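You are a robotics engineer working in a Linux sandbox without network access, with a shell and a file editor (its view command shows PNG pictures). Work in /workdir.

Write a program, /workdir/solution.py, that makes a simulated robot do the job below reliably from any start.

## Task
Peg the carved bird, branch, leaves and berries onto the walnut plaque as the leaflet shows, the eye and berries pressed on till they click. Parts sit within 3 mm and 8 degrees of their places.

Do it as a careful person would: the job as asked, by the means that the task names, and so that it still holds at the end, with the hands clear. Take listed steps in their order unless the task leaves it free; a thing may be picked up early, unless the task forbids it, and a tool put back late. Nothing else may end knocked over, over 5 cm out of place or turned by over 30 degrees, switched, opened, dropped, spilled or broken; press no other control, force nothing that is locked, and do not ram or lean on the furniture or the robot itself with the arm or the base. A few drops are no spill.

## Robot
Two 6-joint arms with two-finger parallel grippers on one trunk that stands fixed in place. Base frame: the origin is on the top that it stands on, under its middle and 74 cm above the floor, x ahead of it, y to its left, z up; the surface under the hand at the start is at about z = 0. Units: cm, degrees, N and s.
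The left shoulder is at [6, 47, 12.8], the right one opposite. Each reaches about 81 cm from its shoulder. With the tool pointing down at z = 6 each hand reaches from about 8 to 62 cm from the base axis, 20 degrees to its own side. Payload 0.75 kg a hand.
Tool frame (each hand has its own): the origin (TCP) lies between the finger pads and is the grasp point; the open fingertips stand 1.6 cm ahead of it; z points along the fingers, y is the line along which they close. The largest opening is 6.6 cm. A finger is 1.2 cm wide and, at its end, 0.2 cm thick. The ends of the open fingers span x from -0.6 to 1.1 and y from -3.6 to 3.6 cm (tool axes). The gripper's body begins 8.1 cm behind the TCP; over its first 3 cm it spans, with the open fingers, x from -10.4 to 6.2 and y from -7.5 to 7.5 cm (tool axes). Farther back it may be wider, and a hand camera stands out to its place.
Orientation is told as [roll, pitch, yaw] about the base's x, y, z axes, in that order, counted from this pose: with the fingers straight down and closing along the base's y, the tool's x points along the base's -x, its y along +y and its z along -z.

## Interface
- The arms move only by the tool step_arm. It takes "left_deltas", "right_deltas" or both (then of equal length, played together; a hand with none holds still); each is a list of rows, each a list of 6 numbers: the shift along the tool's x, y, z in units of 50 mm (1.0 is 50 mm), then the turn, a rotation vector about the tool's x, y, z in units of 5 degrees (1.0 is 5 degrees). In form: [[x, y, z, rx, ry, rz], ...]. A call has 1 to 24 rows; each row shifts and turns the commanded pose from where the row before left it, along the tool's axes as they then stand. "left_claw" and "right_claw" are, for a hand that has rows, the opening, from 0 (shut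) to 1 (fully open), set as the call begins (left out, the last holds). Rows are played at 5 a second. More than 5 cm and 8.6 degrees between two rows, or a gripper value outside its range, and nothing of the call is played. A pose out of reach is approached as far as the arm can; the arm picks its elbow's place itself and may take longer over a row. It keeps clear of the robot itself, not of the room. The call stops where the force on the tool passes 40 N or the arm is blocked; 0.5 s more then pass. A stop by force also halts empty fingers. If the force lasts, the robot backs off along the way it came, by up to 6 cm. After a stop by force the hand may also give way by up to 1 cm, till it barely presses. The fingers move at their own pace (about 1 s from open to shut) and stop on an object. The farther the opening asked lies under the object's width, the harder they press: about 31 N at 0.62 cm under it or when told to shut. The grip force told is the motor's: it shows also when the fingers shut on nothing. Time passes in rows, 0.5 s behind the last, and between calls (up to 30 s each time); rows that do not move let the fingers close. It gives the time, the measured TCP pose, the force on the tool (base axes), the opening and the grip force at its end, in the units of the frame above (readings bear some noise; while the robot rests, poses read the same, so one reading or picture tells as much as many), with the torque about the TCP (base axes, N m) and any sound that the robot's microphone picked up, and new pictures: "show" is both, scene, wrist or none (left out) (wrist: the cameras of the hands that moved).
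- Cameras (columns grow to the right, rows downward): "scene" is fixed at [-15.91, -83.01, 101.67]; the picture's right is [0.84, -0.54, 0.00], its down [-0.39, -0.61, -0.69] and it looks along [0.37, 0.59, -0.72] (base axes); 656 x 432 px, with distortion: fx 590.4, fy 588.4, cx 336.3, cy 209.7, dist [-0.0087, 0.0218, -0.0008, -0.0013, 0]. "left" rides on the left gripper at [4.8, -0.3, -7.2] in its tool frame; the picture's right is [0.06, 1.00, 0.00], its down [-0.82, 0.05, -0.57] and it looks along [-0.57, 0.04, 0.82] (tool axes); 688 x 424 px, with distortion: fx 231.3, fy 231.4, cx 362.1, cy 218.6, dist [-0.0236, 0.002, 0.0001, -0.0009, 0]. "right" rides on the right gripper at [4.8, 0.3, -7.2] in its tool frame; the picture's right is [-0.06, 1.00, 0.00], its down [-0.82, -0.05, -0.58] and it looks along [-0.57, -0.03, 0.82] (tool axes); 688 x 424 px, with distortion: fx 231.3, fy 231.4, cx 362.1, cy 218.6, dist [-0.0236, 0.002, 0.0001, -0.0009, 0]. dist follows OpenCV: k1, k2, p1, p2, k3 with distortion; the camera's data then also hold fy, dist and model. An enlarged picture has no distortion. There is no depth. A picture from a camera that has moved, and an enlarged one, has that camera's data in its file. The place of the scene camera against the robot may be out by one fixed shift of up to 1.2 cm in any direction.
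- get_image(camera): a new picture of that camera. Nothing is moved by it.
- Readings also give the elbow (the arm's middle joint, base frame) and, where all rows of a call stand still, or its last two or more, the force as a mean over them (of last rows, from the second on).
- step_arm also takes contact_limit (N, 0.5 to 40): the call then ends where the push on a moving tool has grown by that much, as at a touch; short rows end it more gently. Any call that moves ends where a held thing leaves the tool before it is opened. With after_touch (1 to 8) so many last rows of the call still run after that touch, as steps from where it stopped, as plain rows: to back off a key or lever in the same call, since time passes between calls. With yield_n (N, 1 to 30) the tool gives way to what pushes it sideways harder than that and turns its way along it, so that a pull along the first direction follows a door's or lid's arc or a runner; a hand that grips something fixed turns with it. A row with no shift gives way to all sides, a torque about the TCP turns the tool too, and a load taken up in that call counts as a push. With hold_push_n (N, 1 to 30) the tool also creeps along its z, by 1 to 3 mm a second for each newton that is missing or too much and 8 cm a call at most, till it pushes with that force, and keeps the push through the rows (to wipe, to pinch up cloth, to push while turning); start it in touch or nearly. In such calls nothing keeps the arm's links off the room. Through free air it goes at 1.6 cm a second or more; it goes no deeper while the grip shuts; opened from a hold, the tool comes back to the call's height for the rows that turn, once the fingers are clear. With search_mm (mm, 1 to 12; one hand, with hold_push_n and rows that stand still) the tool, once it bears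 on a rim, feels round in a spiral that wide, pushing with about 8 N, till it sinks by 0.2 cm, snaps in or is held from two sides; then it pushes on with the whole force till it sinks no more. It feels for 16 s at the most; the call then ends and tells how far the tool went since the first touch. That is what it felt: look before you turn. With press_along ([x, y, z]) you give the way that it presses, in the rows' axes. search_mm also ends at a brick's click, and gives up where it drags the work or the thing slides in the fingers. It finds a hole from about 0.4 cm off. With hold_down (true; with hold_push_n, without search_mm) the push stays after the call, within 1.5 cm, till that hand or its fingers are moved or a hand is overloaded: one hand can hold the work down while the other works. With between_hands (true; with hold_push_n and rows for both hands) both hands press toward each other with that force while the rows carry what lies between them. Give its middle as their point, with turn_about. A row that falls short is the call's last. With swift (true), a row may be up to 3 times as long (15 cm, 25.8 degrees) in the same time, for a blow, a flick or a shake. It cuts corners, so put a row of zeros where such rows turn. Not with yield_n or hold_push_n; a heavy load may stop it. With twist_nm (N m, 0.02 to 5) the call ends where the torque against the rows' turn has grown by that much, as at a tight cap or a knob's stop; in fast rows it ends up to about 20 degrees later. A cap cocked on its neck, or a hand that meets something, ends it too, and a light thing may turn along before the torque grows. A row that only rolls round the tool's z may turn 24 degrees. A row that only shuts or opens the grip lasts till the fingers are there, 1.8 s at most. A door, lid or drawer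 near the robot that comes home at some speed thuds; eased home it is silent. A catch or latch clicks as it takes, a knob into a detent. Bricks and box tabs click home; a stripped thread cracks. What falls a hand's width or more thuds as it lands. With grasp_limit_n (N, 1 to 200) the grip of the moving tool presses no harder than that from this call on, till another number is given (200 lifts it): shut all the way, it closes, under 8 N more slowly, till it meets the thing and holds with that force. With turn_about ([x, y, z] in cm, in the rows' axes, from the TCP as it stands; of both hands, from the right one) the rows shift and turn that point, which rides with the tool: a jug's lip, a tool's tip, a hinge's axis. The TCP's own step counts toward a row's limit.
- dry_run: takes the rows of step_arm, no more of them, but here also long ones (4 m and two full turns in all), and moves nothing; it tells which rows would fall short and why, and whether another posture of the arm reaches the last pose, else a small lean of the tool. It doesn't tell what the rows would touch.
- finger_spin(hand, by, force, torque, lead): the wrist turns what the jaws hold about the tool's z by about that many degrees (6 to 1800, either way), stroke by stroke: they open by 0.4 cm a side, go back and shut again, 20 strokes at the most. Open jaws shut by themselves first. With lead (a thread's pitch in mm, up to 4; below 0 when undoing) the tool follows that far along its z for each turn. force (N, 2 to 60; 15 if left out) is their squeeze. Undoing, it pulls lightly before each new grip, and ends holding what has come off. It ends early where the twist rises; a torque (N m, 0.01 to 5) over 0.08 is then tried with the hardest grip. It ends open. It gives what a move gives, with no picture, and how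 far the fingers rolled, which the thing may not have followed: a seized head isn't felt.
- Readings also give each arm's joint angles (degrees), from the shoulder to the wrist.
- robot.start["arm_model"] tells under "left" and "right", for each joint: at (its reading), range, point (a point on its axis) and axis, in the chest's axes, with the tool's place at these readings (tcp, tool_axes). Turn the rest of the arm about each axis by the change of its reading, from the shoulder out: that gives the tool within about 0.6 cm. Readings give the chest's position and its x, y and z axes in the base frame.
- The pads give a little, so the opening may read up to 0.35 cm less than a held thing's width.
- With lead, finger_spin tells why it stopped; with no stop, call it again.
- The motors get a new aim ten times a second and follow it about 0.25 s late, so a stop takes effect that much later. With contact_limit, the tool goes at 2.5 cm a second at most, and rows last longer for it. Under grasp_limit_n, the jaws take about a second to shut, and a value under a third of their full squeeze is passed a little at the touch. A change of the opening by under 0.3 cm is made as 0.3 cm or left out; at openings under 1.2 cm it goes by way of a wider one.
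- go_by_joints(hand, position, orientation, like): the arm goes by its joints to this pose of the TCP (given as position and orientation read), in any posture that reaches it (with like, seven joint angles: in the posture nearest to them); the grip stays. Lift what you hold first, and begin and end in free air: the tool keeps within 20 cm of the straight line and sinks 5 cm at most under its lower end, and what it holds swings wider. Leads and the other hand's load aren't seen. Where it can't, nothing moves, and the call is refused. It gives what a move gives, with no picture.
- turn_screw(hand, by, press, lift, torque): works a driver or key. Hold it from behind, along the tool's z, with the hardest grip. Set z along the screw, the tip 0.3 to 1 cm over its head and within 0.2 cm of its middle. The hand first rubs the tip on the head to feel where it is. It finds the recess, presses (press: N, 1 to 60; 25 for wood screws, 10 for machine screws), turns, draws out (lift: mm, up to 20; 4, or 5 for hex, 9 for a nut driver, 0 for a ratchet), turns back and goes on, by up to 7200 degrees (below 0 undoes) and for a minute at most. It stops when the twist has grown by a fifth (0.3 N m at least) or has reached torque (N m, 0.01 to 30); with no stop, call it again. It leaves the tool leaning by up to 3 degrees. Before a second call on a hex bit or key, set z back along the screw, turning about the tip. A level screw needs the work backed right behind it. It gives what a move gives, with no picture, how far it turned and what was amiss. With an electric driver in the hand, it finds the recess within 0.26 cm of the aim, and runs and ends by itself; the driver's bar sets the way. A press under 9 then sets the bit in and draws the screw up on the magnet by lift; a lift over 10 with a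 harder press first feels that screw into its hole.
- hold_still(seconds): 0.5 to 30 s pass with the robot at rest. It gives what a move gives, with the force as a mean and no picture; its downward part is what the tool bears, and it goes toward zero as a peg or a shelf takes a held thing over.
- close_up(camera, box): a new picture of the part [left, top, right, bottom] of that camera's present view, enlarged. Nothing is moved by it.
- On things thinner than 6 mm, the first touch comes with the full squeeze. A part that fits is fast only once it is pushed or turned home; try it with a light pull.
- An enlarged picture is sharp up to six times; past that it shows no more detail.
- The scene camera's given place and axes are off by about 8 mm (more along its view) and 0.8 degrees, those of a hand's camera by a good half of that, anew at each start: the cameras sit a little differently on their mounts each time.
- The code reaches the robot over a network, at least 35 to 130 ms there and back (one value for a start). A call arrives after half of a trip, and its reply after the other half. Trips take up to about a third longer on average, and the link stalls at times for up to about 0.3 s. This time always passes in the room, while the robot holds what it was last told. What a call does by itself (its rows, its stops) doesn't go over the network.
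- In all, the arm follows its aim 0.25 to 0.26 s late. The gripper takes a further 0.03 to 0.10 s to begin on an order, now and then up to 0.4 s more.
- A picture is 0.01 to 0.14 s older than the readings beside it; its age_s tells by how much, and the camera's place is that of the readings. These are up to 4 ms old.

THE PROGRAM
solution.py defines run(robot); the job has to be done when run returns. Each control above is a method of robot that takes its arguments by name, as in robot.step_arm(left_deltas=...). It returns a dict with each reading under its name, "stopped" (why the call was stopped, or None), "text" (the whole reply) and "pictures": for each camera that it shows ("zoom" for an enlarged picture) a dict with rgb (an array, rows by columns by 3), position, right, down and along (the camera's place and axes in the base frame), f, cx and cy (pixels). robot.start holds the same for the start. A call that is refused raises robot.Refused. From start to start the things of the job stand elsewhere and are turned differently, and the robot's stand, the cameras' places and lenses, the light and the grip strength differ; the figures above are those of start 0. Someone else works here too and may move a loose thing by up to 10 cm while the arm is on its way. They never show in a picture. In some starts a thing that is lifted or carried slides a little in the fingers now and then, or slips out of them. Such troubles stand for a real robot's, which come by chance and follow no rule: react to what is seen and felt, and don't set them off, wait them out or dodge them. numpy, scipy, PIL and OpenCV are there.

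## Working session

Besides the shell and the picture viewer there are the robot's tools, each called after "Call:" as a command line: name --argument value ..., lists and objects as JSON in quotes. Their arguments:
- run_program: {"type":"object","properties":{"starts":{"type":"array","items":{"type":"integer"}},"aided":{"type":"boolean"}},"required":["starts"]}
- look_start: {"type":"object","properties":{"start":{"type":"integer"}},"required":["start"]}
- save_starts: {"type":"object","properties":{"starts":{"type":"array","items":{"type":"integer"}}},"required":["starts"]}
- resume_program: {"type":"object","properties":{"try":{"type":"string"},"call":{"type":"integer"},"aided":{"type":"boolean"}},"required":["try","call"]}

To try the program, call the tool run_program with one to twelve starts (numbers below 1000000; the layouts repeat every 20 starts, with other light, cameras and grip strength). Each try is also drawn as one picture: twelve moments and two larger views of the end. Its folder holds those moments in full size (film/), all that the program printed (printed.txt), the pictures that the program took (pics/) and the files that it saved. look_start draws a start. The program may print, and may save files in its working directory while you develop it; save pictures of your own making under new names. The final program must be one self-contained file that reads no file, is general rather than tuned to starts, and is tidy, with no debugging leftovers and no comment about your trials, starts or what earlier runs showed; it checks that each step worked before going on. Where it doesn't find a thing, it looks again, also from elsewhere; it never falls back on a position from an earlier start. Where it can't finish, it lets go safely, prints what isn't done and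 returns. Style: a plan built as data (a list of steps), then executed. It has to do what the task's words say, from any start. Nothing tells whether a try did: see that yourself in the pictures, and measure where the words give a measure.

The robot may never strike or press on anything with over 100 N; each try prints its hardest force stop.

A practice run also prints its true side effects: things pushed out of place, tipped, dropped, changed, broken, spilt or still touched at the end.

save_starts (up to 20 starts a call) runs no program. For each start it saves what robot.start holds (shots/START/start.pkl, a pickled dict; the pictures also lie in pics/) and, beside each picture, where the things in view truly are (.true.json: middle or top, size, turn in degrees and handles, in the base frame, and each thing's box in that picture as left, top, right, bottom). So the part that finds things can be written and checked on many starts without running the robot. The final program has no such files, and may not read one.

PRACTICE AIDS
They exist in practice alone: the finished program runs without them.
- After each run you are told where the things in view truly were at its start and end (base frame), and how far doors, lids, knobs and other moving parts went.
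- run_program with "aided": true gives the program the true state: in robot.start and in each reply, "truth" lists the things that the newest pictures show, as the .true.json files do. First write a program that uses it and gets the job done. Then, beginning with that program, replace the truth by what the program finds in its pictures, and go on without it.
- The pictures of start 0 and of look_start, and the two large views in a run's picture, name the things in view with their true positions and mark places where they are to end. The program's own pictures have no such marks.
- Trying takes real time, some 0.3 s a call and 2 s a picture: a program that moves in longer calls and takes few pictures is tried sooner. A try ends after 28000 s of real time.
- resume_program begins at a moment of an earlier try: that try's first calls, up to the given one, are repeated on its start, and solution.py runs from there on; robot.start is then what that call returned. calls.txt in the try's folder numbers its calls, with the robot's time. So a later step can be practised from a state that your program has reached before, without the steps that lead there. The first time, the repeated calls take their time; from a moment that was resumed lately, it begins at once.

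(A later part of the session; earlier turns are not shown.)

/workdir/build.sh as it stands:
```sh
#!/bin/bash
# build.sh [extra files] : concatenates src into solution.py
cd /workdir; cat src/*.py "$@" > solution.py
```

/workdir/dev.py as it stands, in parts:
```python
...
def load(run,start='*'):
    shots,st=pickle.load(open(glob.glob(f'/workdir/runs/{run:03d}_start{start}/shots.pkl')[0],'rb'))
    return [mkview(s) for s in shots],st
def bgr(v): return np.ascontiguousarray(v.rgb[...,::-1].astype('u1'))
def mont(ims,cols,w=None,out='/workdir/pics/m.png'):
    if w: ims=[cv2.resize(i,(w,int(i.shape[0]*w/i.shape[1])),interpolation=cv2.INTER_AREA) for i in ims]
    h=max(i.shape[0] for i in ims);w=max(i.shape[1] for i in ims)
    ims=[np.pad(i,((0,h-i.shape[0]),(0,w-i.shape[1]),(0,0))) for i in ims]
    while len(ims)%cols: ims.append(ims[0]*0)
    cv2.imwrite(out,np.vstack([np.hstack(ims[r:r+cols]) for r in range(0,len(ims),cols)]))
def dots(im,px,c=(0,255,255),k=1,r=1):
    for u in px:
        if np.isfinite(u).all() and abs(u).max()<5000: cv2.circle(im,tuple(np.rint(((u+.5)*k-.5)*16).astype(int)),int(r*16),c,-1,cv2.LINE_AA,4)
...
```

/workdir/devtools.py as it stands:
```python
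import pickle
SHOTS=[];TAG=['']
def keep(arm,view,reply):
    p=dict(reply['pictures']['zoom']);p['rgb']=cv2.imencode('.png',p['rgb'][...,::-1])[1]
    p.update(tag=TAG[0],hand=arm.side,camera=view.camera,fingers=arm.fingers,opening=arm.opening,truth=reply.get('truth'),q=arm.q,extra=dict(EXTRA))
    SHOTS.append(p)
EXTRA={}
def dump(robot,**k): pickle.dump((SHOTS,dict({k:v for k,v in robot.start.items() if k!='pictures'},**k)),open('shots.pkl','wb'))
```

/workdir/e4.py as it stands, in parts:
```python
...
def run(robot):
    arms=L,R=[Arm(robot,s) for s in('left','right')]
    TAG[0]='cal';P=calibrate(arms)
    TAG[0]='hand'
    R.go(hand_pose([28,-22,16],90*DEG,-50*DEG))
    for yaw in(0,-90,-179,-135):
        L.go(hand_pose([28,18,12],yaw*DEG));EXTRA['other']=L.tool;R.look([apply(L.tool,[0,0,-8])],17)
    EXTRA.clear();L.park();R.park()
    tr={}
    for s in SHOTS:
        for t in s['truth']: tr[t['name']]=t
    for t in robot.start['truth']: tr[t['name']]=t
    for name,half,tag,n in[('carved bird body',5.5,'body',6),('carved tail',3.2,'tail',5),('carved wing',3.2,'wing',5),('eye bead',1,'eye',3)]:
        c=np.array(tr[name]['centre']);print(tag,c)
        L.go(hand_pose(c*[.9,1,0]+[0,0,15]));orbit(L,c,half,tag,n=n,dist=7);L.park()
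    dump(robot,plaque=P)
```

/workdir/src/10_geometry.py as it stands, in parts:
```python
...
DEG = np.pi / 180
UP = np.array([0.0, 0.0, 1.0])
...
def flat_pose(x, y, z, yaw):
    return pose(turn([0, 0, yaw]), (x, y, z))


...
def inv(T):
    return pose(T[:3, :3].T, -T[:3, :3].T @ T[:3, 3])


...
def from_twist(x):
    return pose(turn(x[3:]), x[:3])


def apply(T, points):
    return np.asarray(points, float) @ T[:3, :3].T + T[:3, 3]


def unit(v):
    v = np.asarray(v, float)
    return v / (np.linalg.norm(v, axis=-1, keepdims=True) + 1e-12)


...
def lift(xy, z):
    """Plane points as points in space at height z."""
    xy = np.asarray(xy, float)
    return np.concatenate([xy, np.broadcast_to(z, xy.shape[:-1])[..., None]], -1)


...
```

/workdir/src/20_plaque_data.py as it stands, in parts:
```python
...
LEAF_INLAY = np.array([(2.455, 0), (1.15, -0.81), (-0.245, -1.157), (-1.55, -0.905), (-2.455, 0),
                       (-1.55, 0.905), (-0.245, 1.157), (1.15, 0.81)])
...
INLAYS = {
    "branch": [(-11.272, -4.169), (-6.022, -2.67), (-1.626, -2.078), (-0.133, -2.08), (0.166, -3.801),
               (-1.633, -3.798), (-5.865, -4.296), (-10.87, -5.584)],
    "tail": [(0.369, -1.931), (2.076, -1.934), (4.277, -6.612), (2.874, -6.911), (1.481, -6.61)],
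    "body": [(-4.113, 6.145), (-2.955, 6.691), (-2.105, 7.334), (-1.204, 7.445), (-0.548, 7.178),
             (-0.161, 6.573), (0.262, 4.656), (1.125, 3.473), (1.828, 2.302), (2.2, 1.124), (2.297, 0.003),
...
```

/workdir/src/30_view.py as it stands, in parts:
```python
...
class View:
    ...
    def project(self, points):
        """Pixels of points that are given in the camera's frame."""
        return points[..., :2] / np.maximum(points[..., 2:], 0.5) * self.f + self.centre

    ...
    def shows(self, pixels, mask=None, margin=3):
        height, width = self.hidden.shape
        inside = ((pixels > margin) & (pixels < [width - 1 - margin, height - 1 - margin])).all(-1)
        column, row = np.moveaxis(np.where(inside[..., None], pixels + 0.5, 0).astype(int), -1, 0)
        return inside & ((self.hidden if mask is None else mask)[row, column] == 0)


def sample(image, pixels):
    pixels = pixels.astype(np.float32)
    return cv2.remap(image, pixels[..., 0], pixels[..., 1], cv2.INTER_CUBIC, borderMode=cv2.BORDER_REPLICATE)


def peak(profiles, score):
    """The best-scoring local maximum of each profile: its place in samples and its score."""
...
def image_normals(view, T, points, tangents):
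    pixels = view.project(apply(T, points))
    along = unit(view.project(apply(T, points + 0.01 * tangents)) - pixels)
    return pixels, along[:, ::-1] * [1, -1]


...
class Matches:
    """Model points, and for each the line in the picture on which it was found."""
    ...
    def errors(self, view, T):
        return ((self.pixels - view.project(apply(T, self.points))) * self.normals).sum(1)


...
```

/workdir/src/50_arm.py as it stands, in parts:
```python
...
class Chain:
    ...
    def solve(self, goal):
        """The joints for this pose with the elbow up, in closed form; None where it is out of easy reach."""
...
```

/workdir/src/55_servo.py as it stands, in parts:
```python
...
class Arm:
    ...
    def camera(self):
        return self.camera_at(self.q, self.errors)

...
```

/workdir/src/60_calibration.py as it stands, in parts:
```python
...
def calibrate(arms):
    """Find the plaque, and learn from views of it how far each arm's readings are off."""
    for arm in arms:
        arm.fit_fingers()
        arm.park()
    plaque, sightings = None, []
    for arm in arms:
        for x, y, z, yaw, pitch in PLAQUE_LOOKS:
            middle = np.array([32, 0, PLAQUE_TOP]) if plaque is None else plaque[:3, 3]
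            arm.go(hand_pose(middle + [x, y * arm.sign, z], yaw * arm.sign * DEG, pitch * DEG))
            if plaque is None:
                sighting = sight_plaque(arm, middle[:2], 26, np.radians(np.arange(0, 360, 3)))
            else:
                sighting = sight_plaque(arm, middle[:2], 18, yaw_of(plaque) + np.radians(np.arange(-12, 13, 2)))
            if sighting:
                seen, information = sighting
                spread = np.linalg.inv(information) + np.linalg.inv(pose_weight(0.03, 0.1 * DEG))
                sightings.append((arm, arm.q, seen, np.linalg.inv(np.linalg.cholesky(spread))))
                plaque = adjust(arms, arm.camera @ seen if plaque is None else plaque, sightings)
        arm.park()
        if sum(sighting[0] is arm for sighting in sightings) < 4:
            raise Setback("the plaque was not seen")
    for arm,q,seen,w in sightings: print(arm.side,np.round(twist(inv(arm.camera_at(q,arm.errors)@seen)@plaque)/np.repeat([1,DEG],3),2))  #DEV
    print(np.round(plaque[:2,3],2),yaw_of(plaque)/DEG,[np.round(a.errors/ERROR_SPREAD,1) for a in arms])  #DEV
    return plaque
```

```bash
cd /workdir && sed -i "s/('carved wing',3.2,'wing',5),('eye bead',1,'eye',3)/('eye bead',1,'eye',3),('carved wing',3.2,'wing',5)/" e4.py && sed -i '/#DEV/{/print/s/^\( *\)/\1if VERBOSE: /}' src/60_calibration.py && sed -i 's/    if VERBOSE: for arm,q/    for arm,q/; s/in sightings: print(arm.side/in sightings*VERBOSE: print(arm.side/' src/60_calibration.py && echo "VERBOSE=0" >> devtools.py && ./build.sh devtools.py e4.py && python3 -m py_compile solution.py
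```

```text
(no output)
```

Call:
run_program --starts '[6]' --aided true

```text
start 6: the program ran to its end; ended at 287 s after 166 calls; force stops 0; side effects: none; picture: runs/012_start6/film.png
truly, at the start (base frame, cm): carved branch middle [47.5, 3.2, 2.0], turned -104.0 degrees; carved bird body middle [26.3, 19.8, 2.4], turned 165.0 degrees; carved tail middle [31.4, 31.2, 2.0], turned 177.0 degrees; carved wing middle [45.3, 25.6, 1.9], turned -168.0 degrees; carved leaf middle [16.1, -32.4, 0.8], turned 177.0 degrees; carved leaf middle [28.9, -31.4, 2.0], turned -98.0 degrees; carved leaf middle [18.7, -16.4, 1.5], turned -15.0 degrees; carved leaf middle [17.3, -26.8, 0.8], turned -99.0 degrees; carved leaf middle [48.9, -6.2, 2.0], turned -155.0 degrees; eye bead middle [37.5, 21.3, 1.7], turned 175.0 degrees; wooden berry middle [47.0, -11.4, 2.0], turned -103.0 degrees; wooden berry middle [48.3, -23.4, 2.0], turned -117.0 degrees; wooden berry middle [39.4, -25.1, 2.0], turned 54.0 degrees; walnut plaque middle [32.7, 0.0, 2.6], turned -90.0 degrees; bird plaque project board middle [36.2, 0.0, 1.0], turned -90.0 degrees; leaflet middle [63.5, 0.0, 13.3], turned -90.0 degrees
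truly, at the end (base frame, cm): carved branch middle [47.5, 3.2, 2.0], turned -104.0 degrees; carved bird body middle [26.3, 19.8, 2.4], turned 165.0 degrees; carved tail middle [31.4, 31.2, 2.0], turned 177.0 degrees; carved wing middle [45.3, 25.6, 1.9], turned -168.0 degrees; carved leaf middle [16.1, -32.4, 0.8], turned 177.0 degrees; carved leaf middle [28.9, -31.4, 2.0], turned -98.0 degrees; carved leaf middle [18.7, -16.4, 1.5], turned -15.0 degrees; carved leaf middle [17.3, -26.8, 0.8], turned -99.0 degrees; carved leaf middle [48.9, -6.2, 2.0], turned -155.0 degrees; eye bead middle [37.5, 21.3, 1.7], turned 175.0 degrees; wooden berry middle [47.0, -11.4, 2.0], turned -103.0 degrees; wooden berry middle [48.3, -23.4, 2.0], turned -117.0 degrees; wooden berry middle [39.4, -25.1, 2.0], turned 54.0 degrees; duster middle [28.5, -44.2, 1.9], its own corners [[37.2, -44.5, 0.1], [25.9, -50.6, 0.1], [28.7, -39.4, 0.1], [35.0, -42.8, 3.6]], 17% lying open; walnut plaque middle [32.7, 0.0, 2.6], turned -90.0 degrees; bird plaque project board middle [36.2, 0.0, 1.0], turned -90.0 degrees
fingers 0.9444444444444444 [-0.692 -0.117  0.381 -0.003 -0.     0.004]
fingers 1.0 [-0.524 -0.432 -0.142 -0.001  0.     0.   ]
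body [26.3 19.8  2.4]
tail [31.4 31.2  2. ]
eye [37.5 21.3  1.7]
wing [45.3 25.6  1.9]
```

```bash
cd /workdir && cat > t.py <<'E'
from dev import *
vs,st=load(12,6);ims=[]
for v in vs:
    if v.tag=='hand':
        im=cv2.convertScaleAbs(bgr(v),alpha=1.6,beta=10);T=inv(v.camera)@v.s['extra']['other']
        for z in(-8.1,-11.1,-16,-20):
            c=[(-10.4,-7.5,z),(6.2,-7.5,z),(6.2,7.5,z),(-10.4,7.5,z)]
            if z>-12: cv2.polylines(im,[v.project(apply(T,c)).astype('i4')],True,(0,255,255),1)
        g=np.array([(x,0,z) for x in range(-12,13,2) for z in range(-20,3,2)]);dots(im,v.project(apply(T,g)),(0,0,255))
        ims.append(im)
mont(ims,2)
E
python3 t.py
```

```text
(no output)
```

View /workdir/pics/m.png

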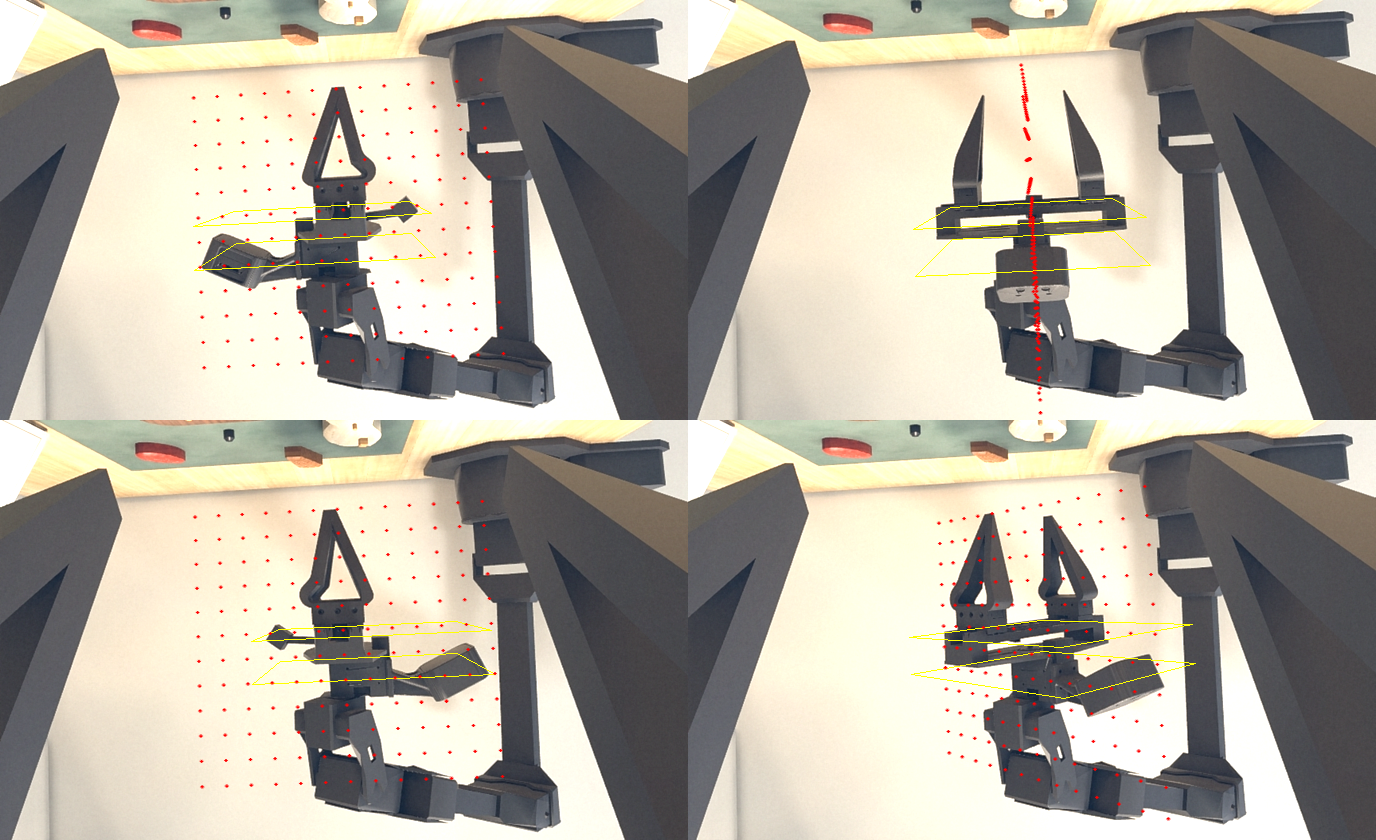

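```bash
cd /workdir && cat > src/40_shape.py <<'E'


# ------------------------------------------------------------------------------- seeing the parts

class Shape:
    """A solid made of stacked rings (counter-clockwise, lowest first), with samples along its edges."""

    def __init__(self, rings):
        self.rings = rings
        self.corners = rings.reshape(-1, 3)
        index = np.arange(len(self.corners)).reshape(rings.shape[:2])
        beside = np.roll(index, -1, 1)
        self.quads = np.stack([index[:-1], beside[:-1], beside[1:], index[1:]], -1).reshape(-1, 4)
        a, b, c, d = self.corners[self.quads.T]
        walls = unit(np.cross(c - a, d - b)).reshape(len(rings) - 1, -1, 3)
        level = np.broadcast_to(UP, walls[:1].shape)
        faces = np.concatenate([-level, walls, level])
        starts, ends = np.r_[index, index[:-1]].ravel(), np.r_[beside, index[1:]].ravel()
        pairs = np.stack([np.r_[faces[:-1], np.roll(walls, 1, 1)], np.r_[faces[1:], walls]], 2).reshape(-1, 2, 3)
        spans = self.corners[ends] - self.corners[starts]
        step = np.clip(np.ptp(self.corners, axis=0).max() / 40, 0.07, 0.16)
        counts = np.maximum(np.rint(np.linalg.norm(spans, axis=1) / step).astype(int), 1)
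        edge = np.repeat(np.arange(len(counts)), counts)
        along = np.concatenate([(np.arange(count) + 0.5) / count for count in counts])
        self.points = self.corners[starts][edge] + spans[edge] * along[:, None]
        self.tangents, self.faces = unit(spans)[edge], pairs[edge]
        self.sharp = (self.faces[:, 0] * self.faces[:, 1]).sum(1) < 0.8
        self.dev = starts[edge], ends[edge], along  #DEV

    def mask(self, view, T):
        pixels = np.rint(view.project(apply(T, self.corners)) * 16).astype(np.int32)
        mask = np.zeros_like(view.hidden)
        for quad in pixels[self.quads]:
            cv2.fillConvexPoly(mask, quad, 1, shift=4)
        for cap in pixels.reshape(len(self.rings), -1, 2)[[0, -1]]:
            cv2.fillPoly(mask, [cap], 1, shift=4)
        return mask

    def edges(self, view, T):
        """The samples on the outline and on creases in view: index, pixel, outward normal, is on the outline."""
        front = (self.faces * unit(inv(T)[:3, 3] - self.points)[:, None]).sum(2)
        outline = front.prod(1) < 0
        chosen = np.flatnonzero(outline | (self.sharp & (front.min(1) > 0.15)))
        points, outline = self.points[chosen], outline[chosen]
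        pixels, normals = image_normals(view, T, points, self.tangents[chosen])
        outward = view.project(apply(T, points + 0.01 * self.faces[chosen].sum(1))) - pixels
        normals *= np.sign((outward * normals).sum(1))[:, None]
        seen = view.shows(pixels) & (~outline | view.shows(pixels + 2 * normals, self.mask(view, T), 0))
        return chosen[seen], pixels[seen], normals[seen], outline[seen]


def carving(outline, wall, rise):
    """A flat part with upright walls and a rounded top."""
    outline = np.array(outline, float)
    inward = unit(np.roll(outline, -1, 0) - outline)[:, ::-1] * [-1, 1]
    before = np.roll(inward, 1, 0)
    mitre = (inward + before) / (1 + (inward * before).sum(1, keepdims=True))
    return Shape(np.array([lift(outline, 0), lift(outline, wall), lift(outline + 0.25 * mitre, wall + rise)]))


def bead(profile):
    """A turned part, from its radius at each height."""
    angles = np.arange(28) * 2 * np.pi / 28
    return Shape(np.array([lift(radius * np.c_[np.cos(angles), np.sin(angles)], z) for radius, z in profile]))
E
cat > shp.py <<'E'
from dev import *
from scipy.sparse import lil_matrix
def feat(v):
    if not hasattr(v,'ft'):
        L=np.log(v.rgb+12);v.ft=np.dstack([L.mean(2)*.5,(L[...,0]-L[...,1])*1.5,(L[...,2]-(L[...,0]+L[...,1])/2)*1.2]).astype('f4')
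    return v.ft
def gmatch(v,sh,T,reach):
    ix,u,n,out=sh.edges(v,T);off=np.arange(-reach-3,reach+3.1,.5);t=n[:,::-1]*[1,-1]
    g=sum(sample(feat(v),u[:,None]+k*t[:,None]+n[:,None]*off[:,None]) for k in(-2,0,2))/3
    d=np.linalg.norm(gaussian_filter1d(g,2,axis=1,order=1),axis=2)*10
    pl,s=peak(d,d*np.exp(-.5*(off/(reach+1))**2));p=u+n*(off[0]+.5*pl)[:,None];ok=(s>.1)&v.shows(p)
    return ix[ok],Matches(sh.points[ix[ok]],p[ok],n[ok],np.where(out[ok],1.,1.5)*np.clip(.3/s[ok],.7,2))
def bundle(views,T0,build,x,reg,reaches=(.25,.15,.08,.05,.03),tilt=.3):
    n=len(views);y=np.zeros((n+1,6));m=len(x)
    def Tof(y,i): return from_twist(y[i+1])@inv(views[i].camera)@T0@from_twist(y[0])
    for reach in reaches:
        sh=build(x);ms=[gmatch(v,sh,Tof(y,i),max(2,reach*v.f/Tof(y,i)[2,3])) for i,v in enumerate(views)]
        a,b,t=sh.dev;sc=max(1,reach*15)
        def f(z):
            c=build(z[:m]).corners;P=c[a]+(c[b]-c[a])*t[:,None];yy=z[m:].reshape(-1,6);o=[]
            for i,(v,(ix,M)) in enumerate(zip(views,ms)):
                e=((M.pixels-v.project(apply(Tof(yy,i),P[ix])))*M.normals).sum(1)/M.sigmas/sc
                o.append(np.r_[np.sign(e)*np.sqrt(np.log1p(e*e))*.5,yy[i+1]/np.repeat([.04,.15*DEG],3)])
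            return np.concatenate(o+[yy[0]/[1,1,.03,tilt*DEG,tilt*DEG,10*DEG],reg(z[:m])])
        z=np.r_[x,y.ravel()];ln=[len(ix)+6 for ix,_ in ms];sp=lil_matrix((len(f(z)),len(z)));sp[:,:m+6]=1
        for i in range(n): sp[sum(ln[:i]):sum(ln[:i+1]),m+6+6*i:m+12+6*i]=1
        from scipy.optimize._numdiff import approx_derivative,group_columns
        gr=group_columns(sp.tocsc())
        for it in range(5):
            J=approx_derivative(f,z,method='2-point',abs_step=1e-5,sparsity=(sp.tocsc(),gr)).toarray();z=z-np.linalg.solve(J.T@J+1e-3*np.eye(len(z)),J.T@f(z))
        x=z[:m];y=z[m:].reshape(-1,6)
    sh=build(x);Ts=[Tof(y,i) for i in range(n)]
    e=np.concatenate([gmatch(v,sh,T,2)[1].errors(v,T) for v,T in zip(views,Ts)]);print('res',np.percentile(abs(e),[50,80]),'part',y[0],'cam sd',y[1:].std(0))
    return x,Ts,T0@from_twist(y[0])
def show(views,Ts,sh,cols=3,w=520):
    ims=[]
    for v,T in zip(views,Ts):
        im=bgr(v);ix,u,n,out=sh.edges(v,T);dots(im,u[out]);dots(im,u[~out],(255,255,0));ims.append(im)
    return ims
def truth_of(views,name,near=None):
    c=[t for v in views for t in v.s['truth'] if t['name']==name]
    if near is not None: c.sort(key=lambda t:np.linalg.norm(np.subtract(t['centre'][:2],near)))
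    return c[0]
E
cat > t.py <<'E'
from shp import *
A,_=load(12,6);B,_=load(11,2);C,_=load(11,7)
g=lambda V,t:[v for v in V if v.tag==t]
ims=[]
for V,tag,name,near in((A,'body','carved bird body',None),(A,'wing','carved wing',None),(A,'tail','carved tail',None),(B,'leaf','carved leaf',(25,-23)),(B,'branch','carved branch',None)):
    vs=g(V,tag);t=truth_of(vs,name,near);print(t,len(vs));T0=flat_pose(*t['centre'][:2],1.2,t['yaw']*DEG)
    s=np.arange(-6,6,.02);G=lift(np.stack(np.meshgrid(s,-s),-1),1.2)
    st=np.array([sample(v.rgb,v.project(apply(inv(v.camera)@T0,G))) for v in vs if v.camera[2,2]<-.75])
    im=np.clip(np.median(st,0),0,255)[...,::-1].astype('u1').copy()
    if tag in INLAYS:
        o=np.array(INLAYS[tag]);o=o-(o.min(0)+o.max(0))/2;dots(im,(o*[1,-1]+6)*50,r=2)
    if tag=='leaf': dots(im,(LEAF_INLAY+6)*50,r=2)
    cv2.imwrite(f'pics/top_{tag}.png',im);ims.append(im)
mont(ims,3)
E
python3 t.py
```

```text
{'name': 'carved bird body', 'centre': [26.3, 19.8, 2.4], 'size': [6.4, 9.1, 2.3], 'yaw': 165.0, 'tilt': 0, 'foot_top_z': [1.2, 3.5]} 17
{'name': 'carved wing', 'centre': [45.3, 25.6, 1.9], 'size': [3.3, 5.2, 1.4], 'yaw': -168.0, 'tilt': 0, 'foot_top_z': [1.2, 2.6]} 13
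{'name': 'carved tail', 'centre': [31.4, 31.2, 2.0], 'size': [3.9, 5.0, 1.5], 'yaw': 177.0, 'tilt': 0, 'foot_top_z': [1.2, 2.7]} 14
{'name': 'carved leaf', 'centre': [25.1, -22.9, 2.0], 'size': [4.9, 2.3, 1.5], 'yaw': 105.0, 'tilt': 0, 'foot_top_z': [1.2, 2.7]} 14
{'name': 'carved branch', 'centre': [49.3, 17.9, 2.0], 'size': [11.4, 3.5, 1.6], 'yaw': 76.0, 'tilt': 0, 'foot_top_z': [1.2, 2.8]} 12
```

View /workdir/pics/m.png

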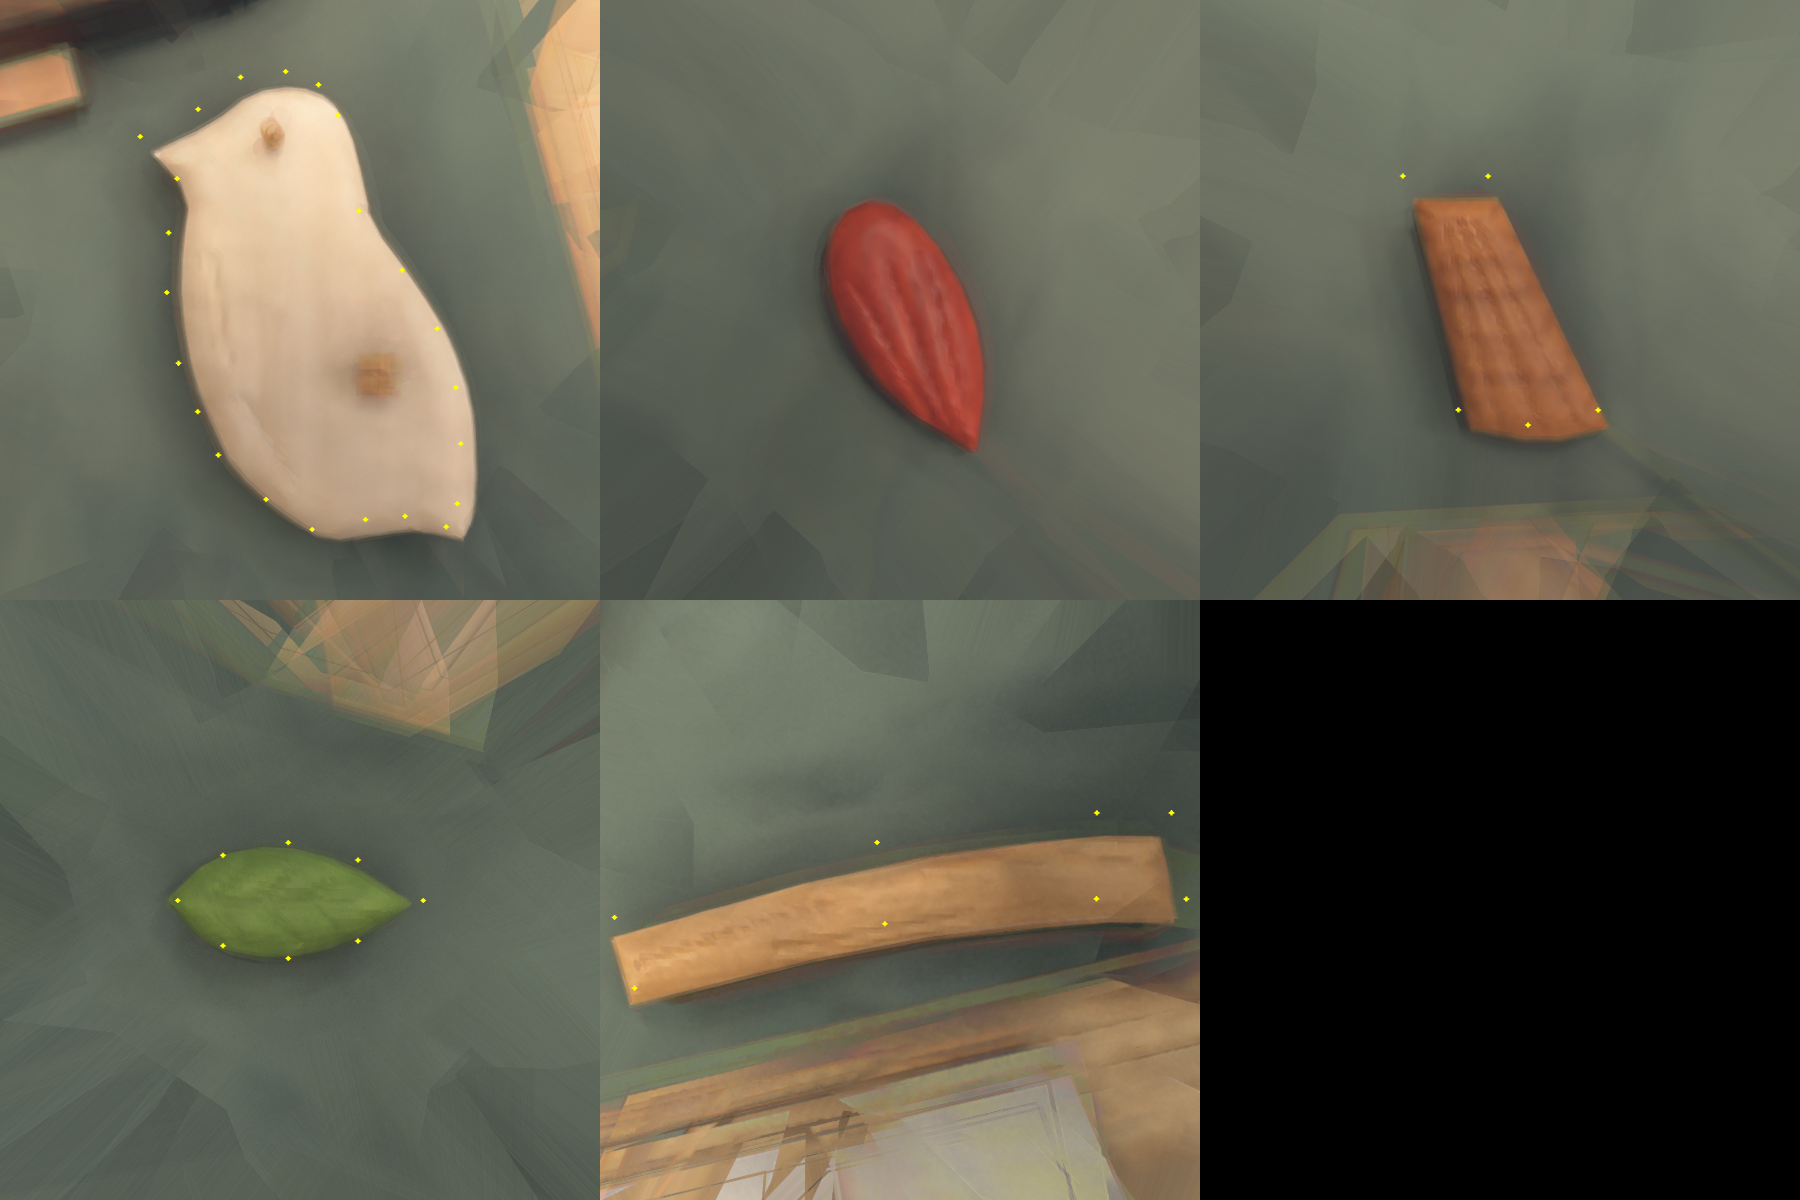

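```bash
cd /workdir && cat > shp1.py <<'E'
from shp import *
A,_=load(12,6);B,_=load(11,2);C,_=load(11,7)
g=lambda V,t:[v for v in V if v.tag==t]
def contour(tag,eps):
    im=cv2.imread(f'pics/top_{tag}.png').astype('f4');L=np.log(im+10)
    s=(L[...,1]-L[...,0]>.45) if tag=='leaf' else (L[...,2]-L[...,1]>.07)
    n,lab=cv2.connectedComponents(s.astype('u1'));m=(lab==lab[300,300]).astype('u1')
    m=(cv2.resize(cv2.GaussianBlur(m.astype('f4'),(0,0),1.2),None,fx=4,fy=4)>.5).astype('u1')
    c=max(cv2.findContours(m,cv2.RETR_EXTERNAL,cv2.CHAIN_APPROX_NONE)[0],key=len)
    p=(cv2.approxPolyDP(c,eps*200,True)[:,0]/200-6)*[1,-1]
    return p if cv2.contourArea(p.astype('f4'),True)>0 else p[::-1]
def carv2(o,wall,rise,draft):
    s=carving(o,wall,rise);m=(s.rings[2]-s.rings[1])[:,:2]/.25;r=s.rings.copy();r[0,:,:2]-=draft*m;return Shape(r)
if __name__=='__main__':
  out={};ims=[]
  for V,tag,name,near,eps in((A,'body','carved bird body',None,.035),(A,'wing','carved wing',None,.03),(A,'tail','carved tail',None,.03),(B,'leaf','carved leaf',(25,-23),.028),(B,'branch','carved branch',None,.045)):
    vs=g(V,tag);t=truth_of(vs,name,near);T0=flat_pose(*t['centre'][:2],1.2,t['yaw']*DEG)
    o=contour(tag,eps)
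    if tag=='branch': o=(np.array([(632,1005),(775,970),(880,945),(990,930),(1095,922),(1175,922),(1160,838),(1095,837),(985,847),(870,866),(750,897),(612,939)])-[900,900])/50*[1,-1]
    if tag=='tail': o=(np.array([(1413,200),(1470,431),(1505,438),(1540,441),(1575,438),(1608,429),(1498,199)])-[1500,300])/50*[1,-1]
    # drop near-duplicate vertices
    k=np.linalg.norm(o-np.roll(o,1,0),axis=1)>.15;o=o[k]
    N=len(o);x0=np.r_[o.ravel(),1.2,.15,0]
    x,Ts,T=bundle(vs,T0,lambda x:carv2(x[:2*N].reshape(-1,2),*x[2*N:]),x0,lambda x:(x-x0)/np.r_[[.1]*2*N,.3,.1,.1])
    o=x[:2*N].reshape(-1,2);print(tag,N,x[2*N:],np.ptp(o,axis=0));out[tag]=(o,x[2*N:],Ts,T)
    ims+=show(vs[1::4][:3],Ts[1::4],carv2(o,*x[2*N:]))
  pickle.dump(out,open('shp1.pkl','wb'));mont(ims,3,600)
E
time python3 shp1.py
```

```text
res [0.272 0.696] part [ 0.022  0.012  0.007  0.002  0.001 -0.001] cam sd [0.01  0.008 0.021 0.001 0.001 0.001]
body 34 [ 1.222  0.262 -0.004] [6.487 9.036]
res [0.426 1.381] part [-0.024 -0.035 -0.016  0.001  0.003 -0.01 ] cam sd [0.009 0.012 0.011 0.001 0.001 0.   ]
wing 21 [ 1.008  0.236 -0.009] [3.251 5.111]
res [0.232 0.555] part [ 0.015  0.005  0.003 -0.002  0.001  0.006] cam sd [0.011 0.016 0.014 0.001 0.001 0.001]
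tail 7 [ 1.112  0.245 -0.007] [3.937 4.908]
res [0.213 0.594] part [ 0.048 -0.009  0.073 -0.003  0.    -0.001] cam sd [0.042 0.022 0.03  0.001 0.002 0.001]
leaf 17 [ 1.11   0.244 -0.004] [4.91  2.186]
res [0.361 1.334] part [ 0.021 -0.003 -0.026  0.001 -0.002  0.001] cam sd [0.017 0.028 0.032 0.001 0.001 0.001]
branch 12 [1.093 0.364 0.004] [11.446  3.475]
real	0m18.948s
user	0m29.397s
sys	0m0.786s
```

View /workdir/pics/m.png

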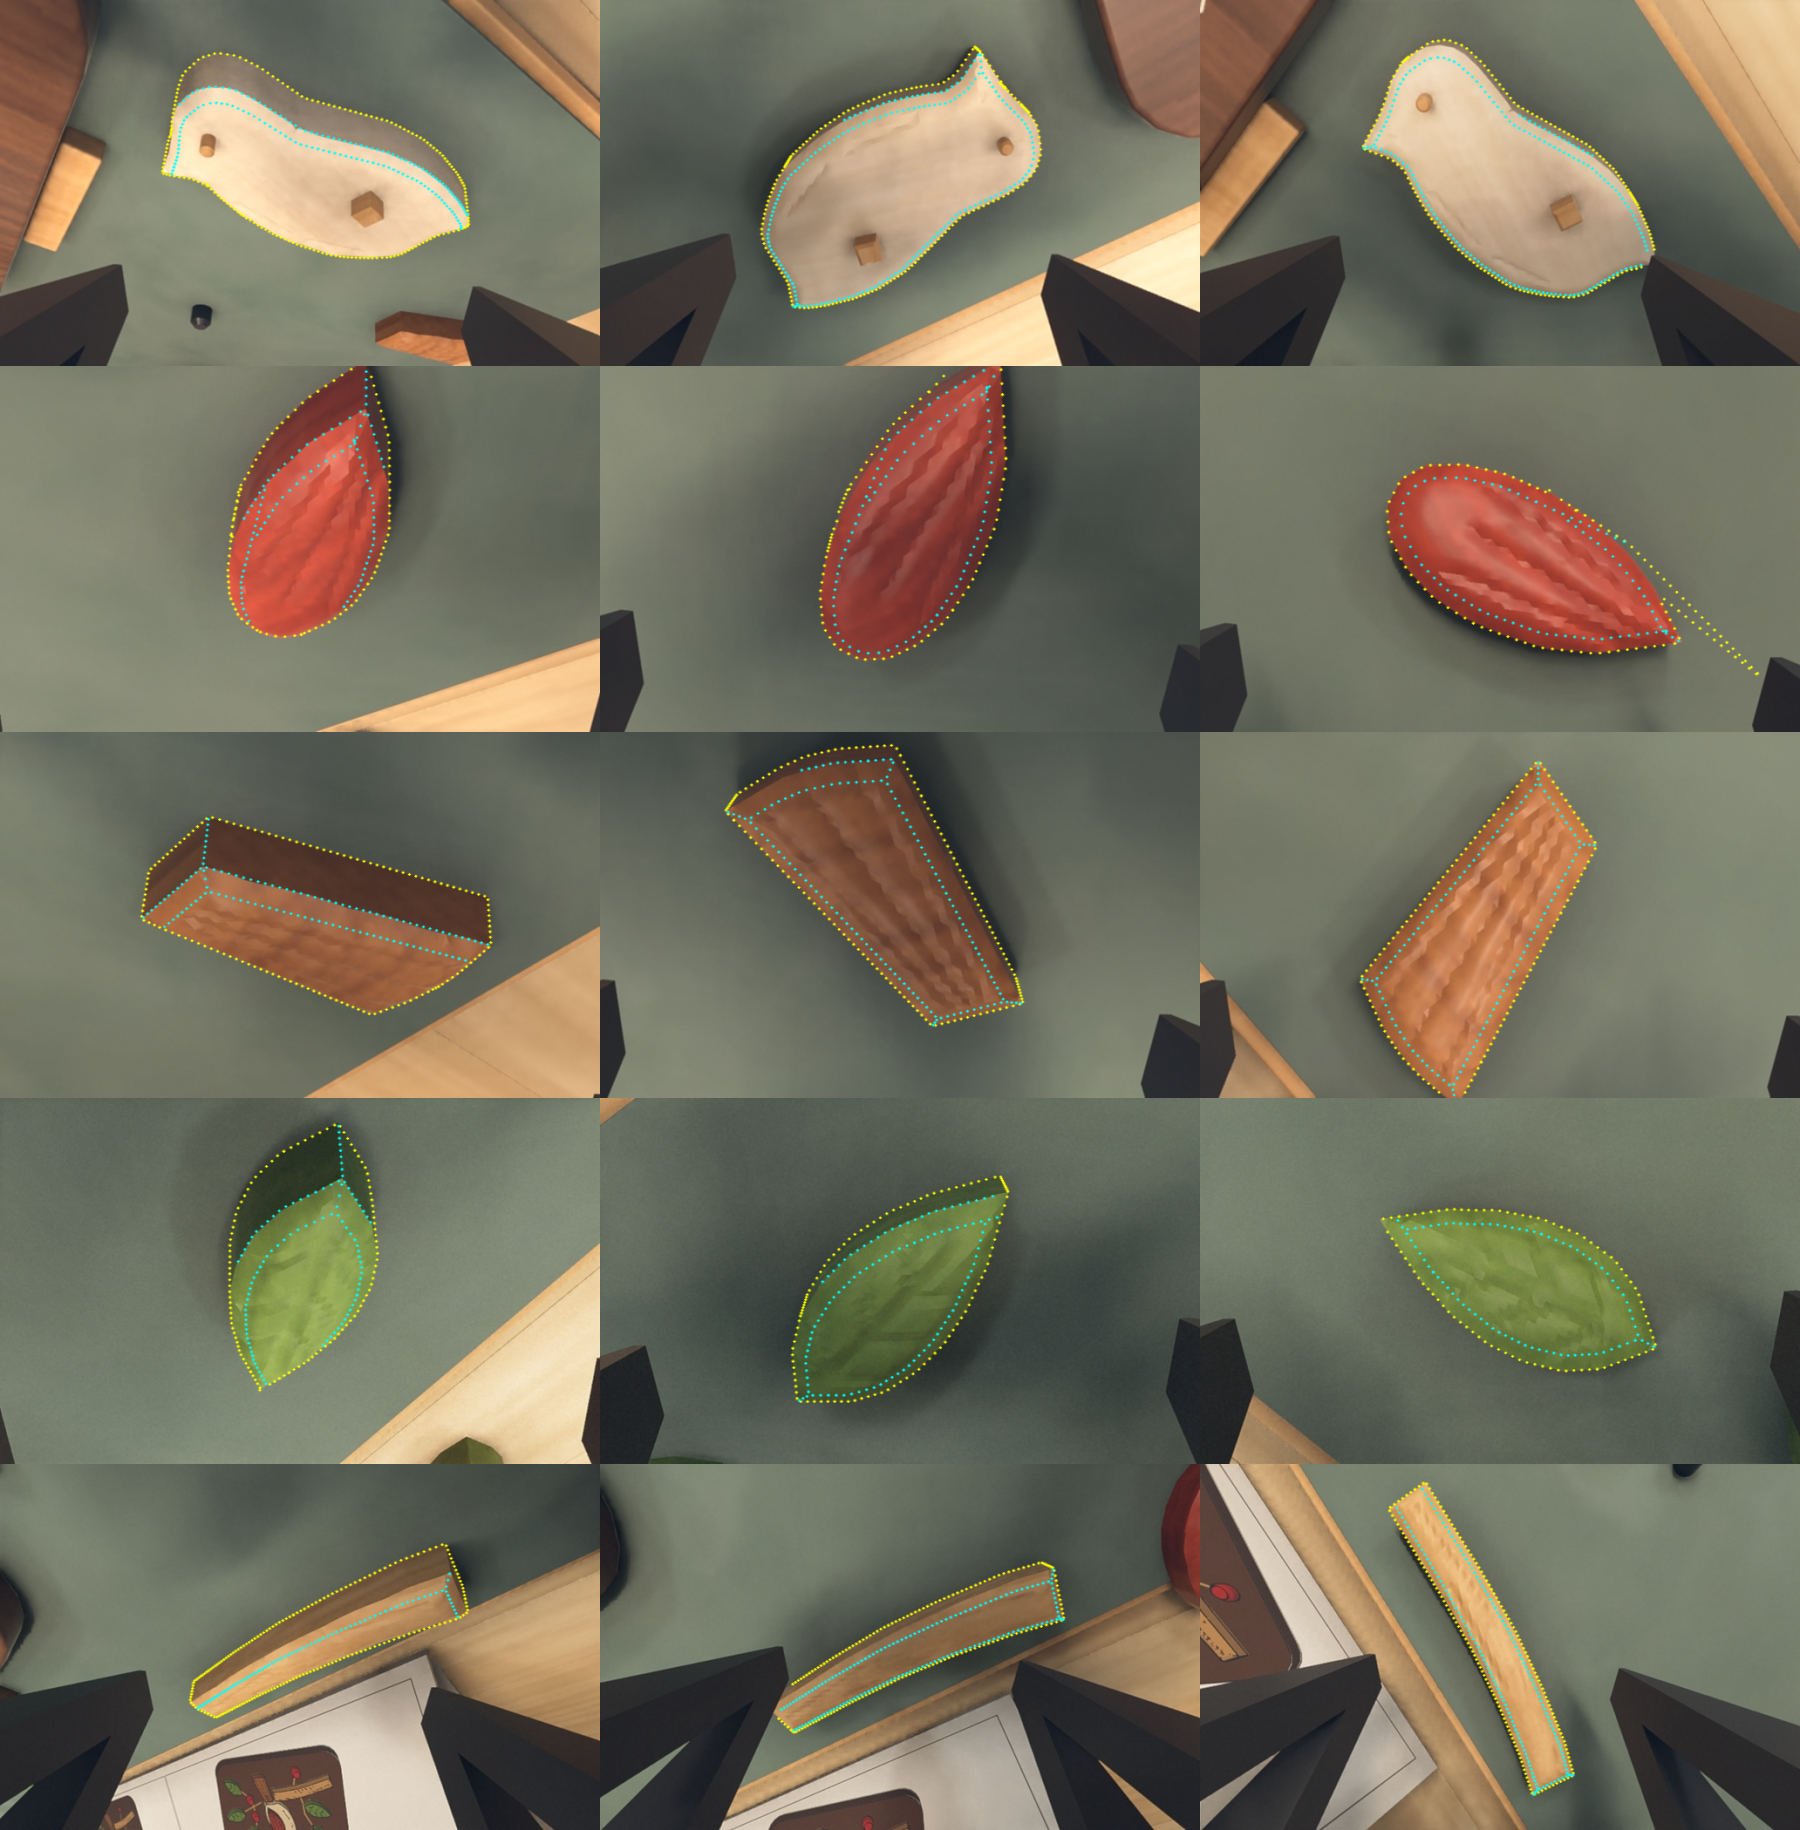

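```bash
cd /workdir && cat > t.py <<'E'
from shp import *
out=pickle.load(open('shp1.pkl','rb'))
def chaikin(o,lim,n):
    o=np.array(o)
    for _ in range(n):
        a,b=np.roll(o,1,0),np.roll(o,-1,0);cs=(unit(o-a)*unit(b-o)).sum(1)
        o=np.array([q for p,x,y,c in zip(o,a,b,cs) for q in ([p] if c<np.cos(lim*DEG) else [.75*p+.25*x,.75*p+.25*y])])
    return o
def dens(o): return np.concatenate([np.linspace(a,b,max(1,int(np.linalg.norm(b-a)/.1)),endpoint=False) for a,b in zip(o,np.roll(o,-1,0))])
def sd(P,o):
    a=o;d=np.roll(o,-1,0)-o;t=np.clip(((P[:,None]-a)*d).sum(2)/(d*d).sum(1),0,1);r=P[:,None]-a-t[...,None]*d;k=np.linalg.norm(r,axis=2).argmin(1);i=np.arange(len(P))
    return np.linalg.norm(r[i,k],axis=1)*np.sign(r[i,k,0]*d[k,1]-r[i,k,1]*d[k,0])
ims=[]
for tag in('leaf','tail','body','branch'):
    I=np.array(LEAF_INLAY if tag=='leaf' else INLAYS[tag])[::-1];P=dens(out[tag][0]);c=(I.min(0)+I.max(0))/2;c0=(P.min(0)+P.max(0))/2
    for lim,n in((50,0),(35,1),(50,1),(35,2),(50,2)):
        o=chaikin(I,lim,n);tr=lambda x:apply(flat_pose(x[0],x[1],0,x[2]),lift(P*x[3],0))[:,:2]
        r=least_squares(lambda x:sd(tr(x),o),[*(c-c0),0,1],loss='soft_l1',f_scale=.02);print(tag,lim,n,len(o),r.x,np.percentile(abs(r.fun),[50,90,100]))
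    im=np.zeros((600,720,3),'u1');f=lambda p:(p-c)*[60,-60]+[360,300]
    cv2.polylines(im,[f(I).astype('i4')],True,(0,0,255));cv2.polylines(im,[f(o).astype('i4')],True,(0,255,0));dots(im,f(tr(r.x)));ims.append(im)
mont(ims,2)
E
python3 t.py
```

```text
leaf 50 0 8 [0.287 0.05  0.016 1.004] [0.008 0.046 0.086]
leaf 35 1 14 [0.285 0.049 0.015 1.   ] [0.002 0.004 0.009]
leaf 50 1 14 [0.285 0.049 0.015 1.   ] [0.002 0.004 0.009]
leaf 35 2 26 [0.284 0.049 0.015 0.997] [0.005 0.012 0.027]
leaf 50 2 26 [0.284 0.049 0.015 0.997] [0.005 0.012 0.027]
tail 50 0 5 [ 2.125 -4.004 -0.006  0.998] [0.007 0.015 0.059]
tail 35 1 6 [ 2.124 -4.002 -0.006  0.998] [0.006 0.013 0.018]
tail 50 1 6 [ 2.124 -4.002 -0.006  0.998] [0.006 0.013 0.018]
tail 35 2 8 [ 2.124 -4.    -0.006  0.997] [0.006 0.011 0.018]
tail 50 2 8 [ 2.124 -4.    -0.006  0.997] [0.006 0.011 0.018]
body 50 0 23 [-1.164  3.161 -0.012  0.999] [0.011 0.028 0.116]
body 35 1 41 [-1.162  3.162 -0.013  0.998] [0.008 0.026 0.111]
body 50 1 43 [-1.163  3.162 -0.013  0.998] [0.008 0.022 0.112]
body 35 2 77 [-1.162  3.163 -0.013  0.998] [0.008 0.026 0.11 ]
body 50 2 83 [-1.162  3.162 -0.013  0.997] [0.007 0.023 0.11 ]
branch 50 0 8 [-5.397 -3.386  0.006  0.997] [0.02  0.041 0.079]
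branch 35 1 12 [-5.388 -3.394  0.006  0.996] [0.019 0.036 0.052]
branch 50 1 12 [-5.388 -3.394  0.006  0.996] [0.019 0.036 0.052]
branch 35 2 20 [-5.385 -3.397  0.006  0.995] [0.02  0.03  0.049]
branch 50 2 20 [-5.385 -3.397  0.006  0.995] [0.02  0.03  0.049]
```

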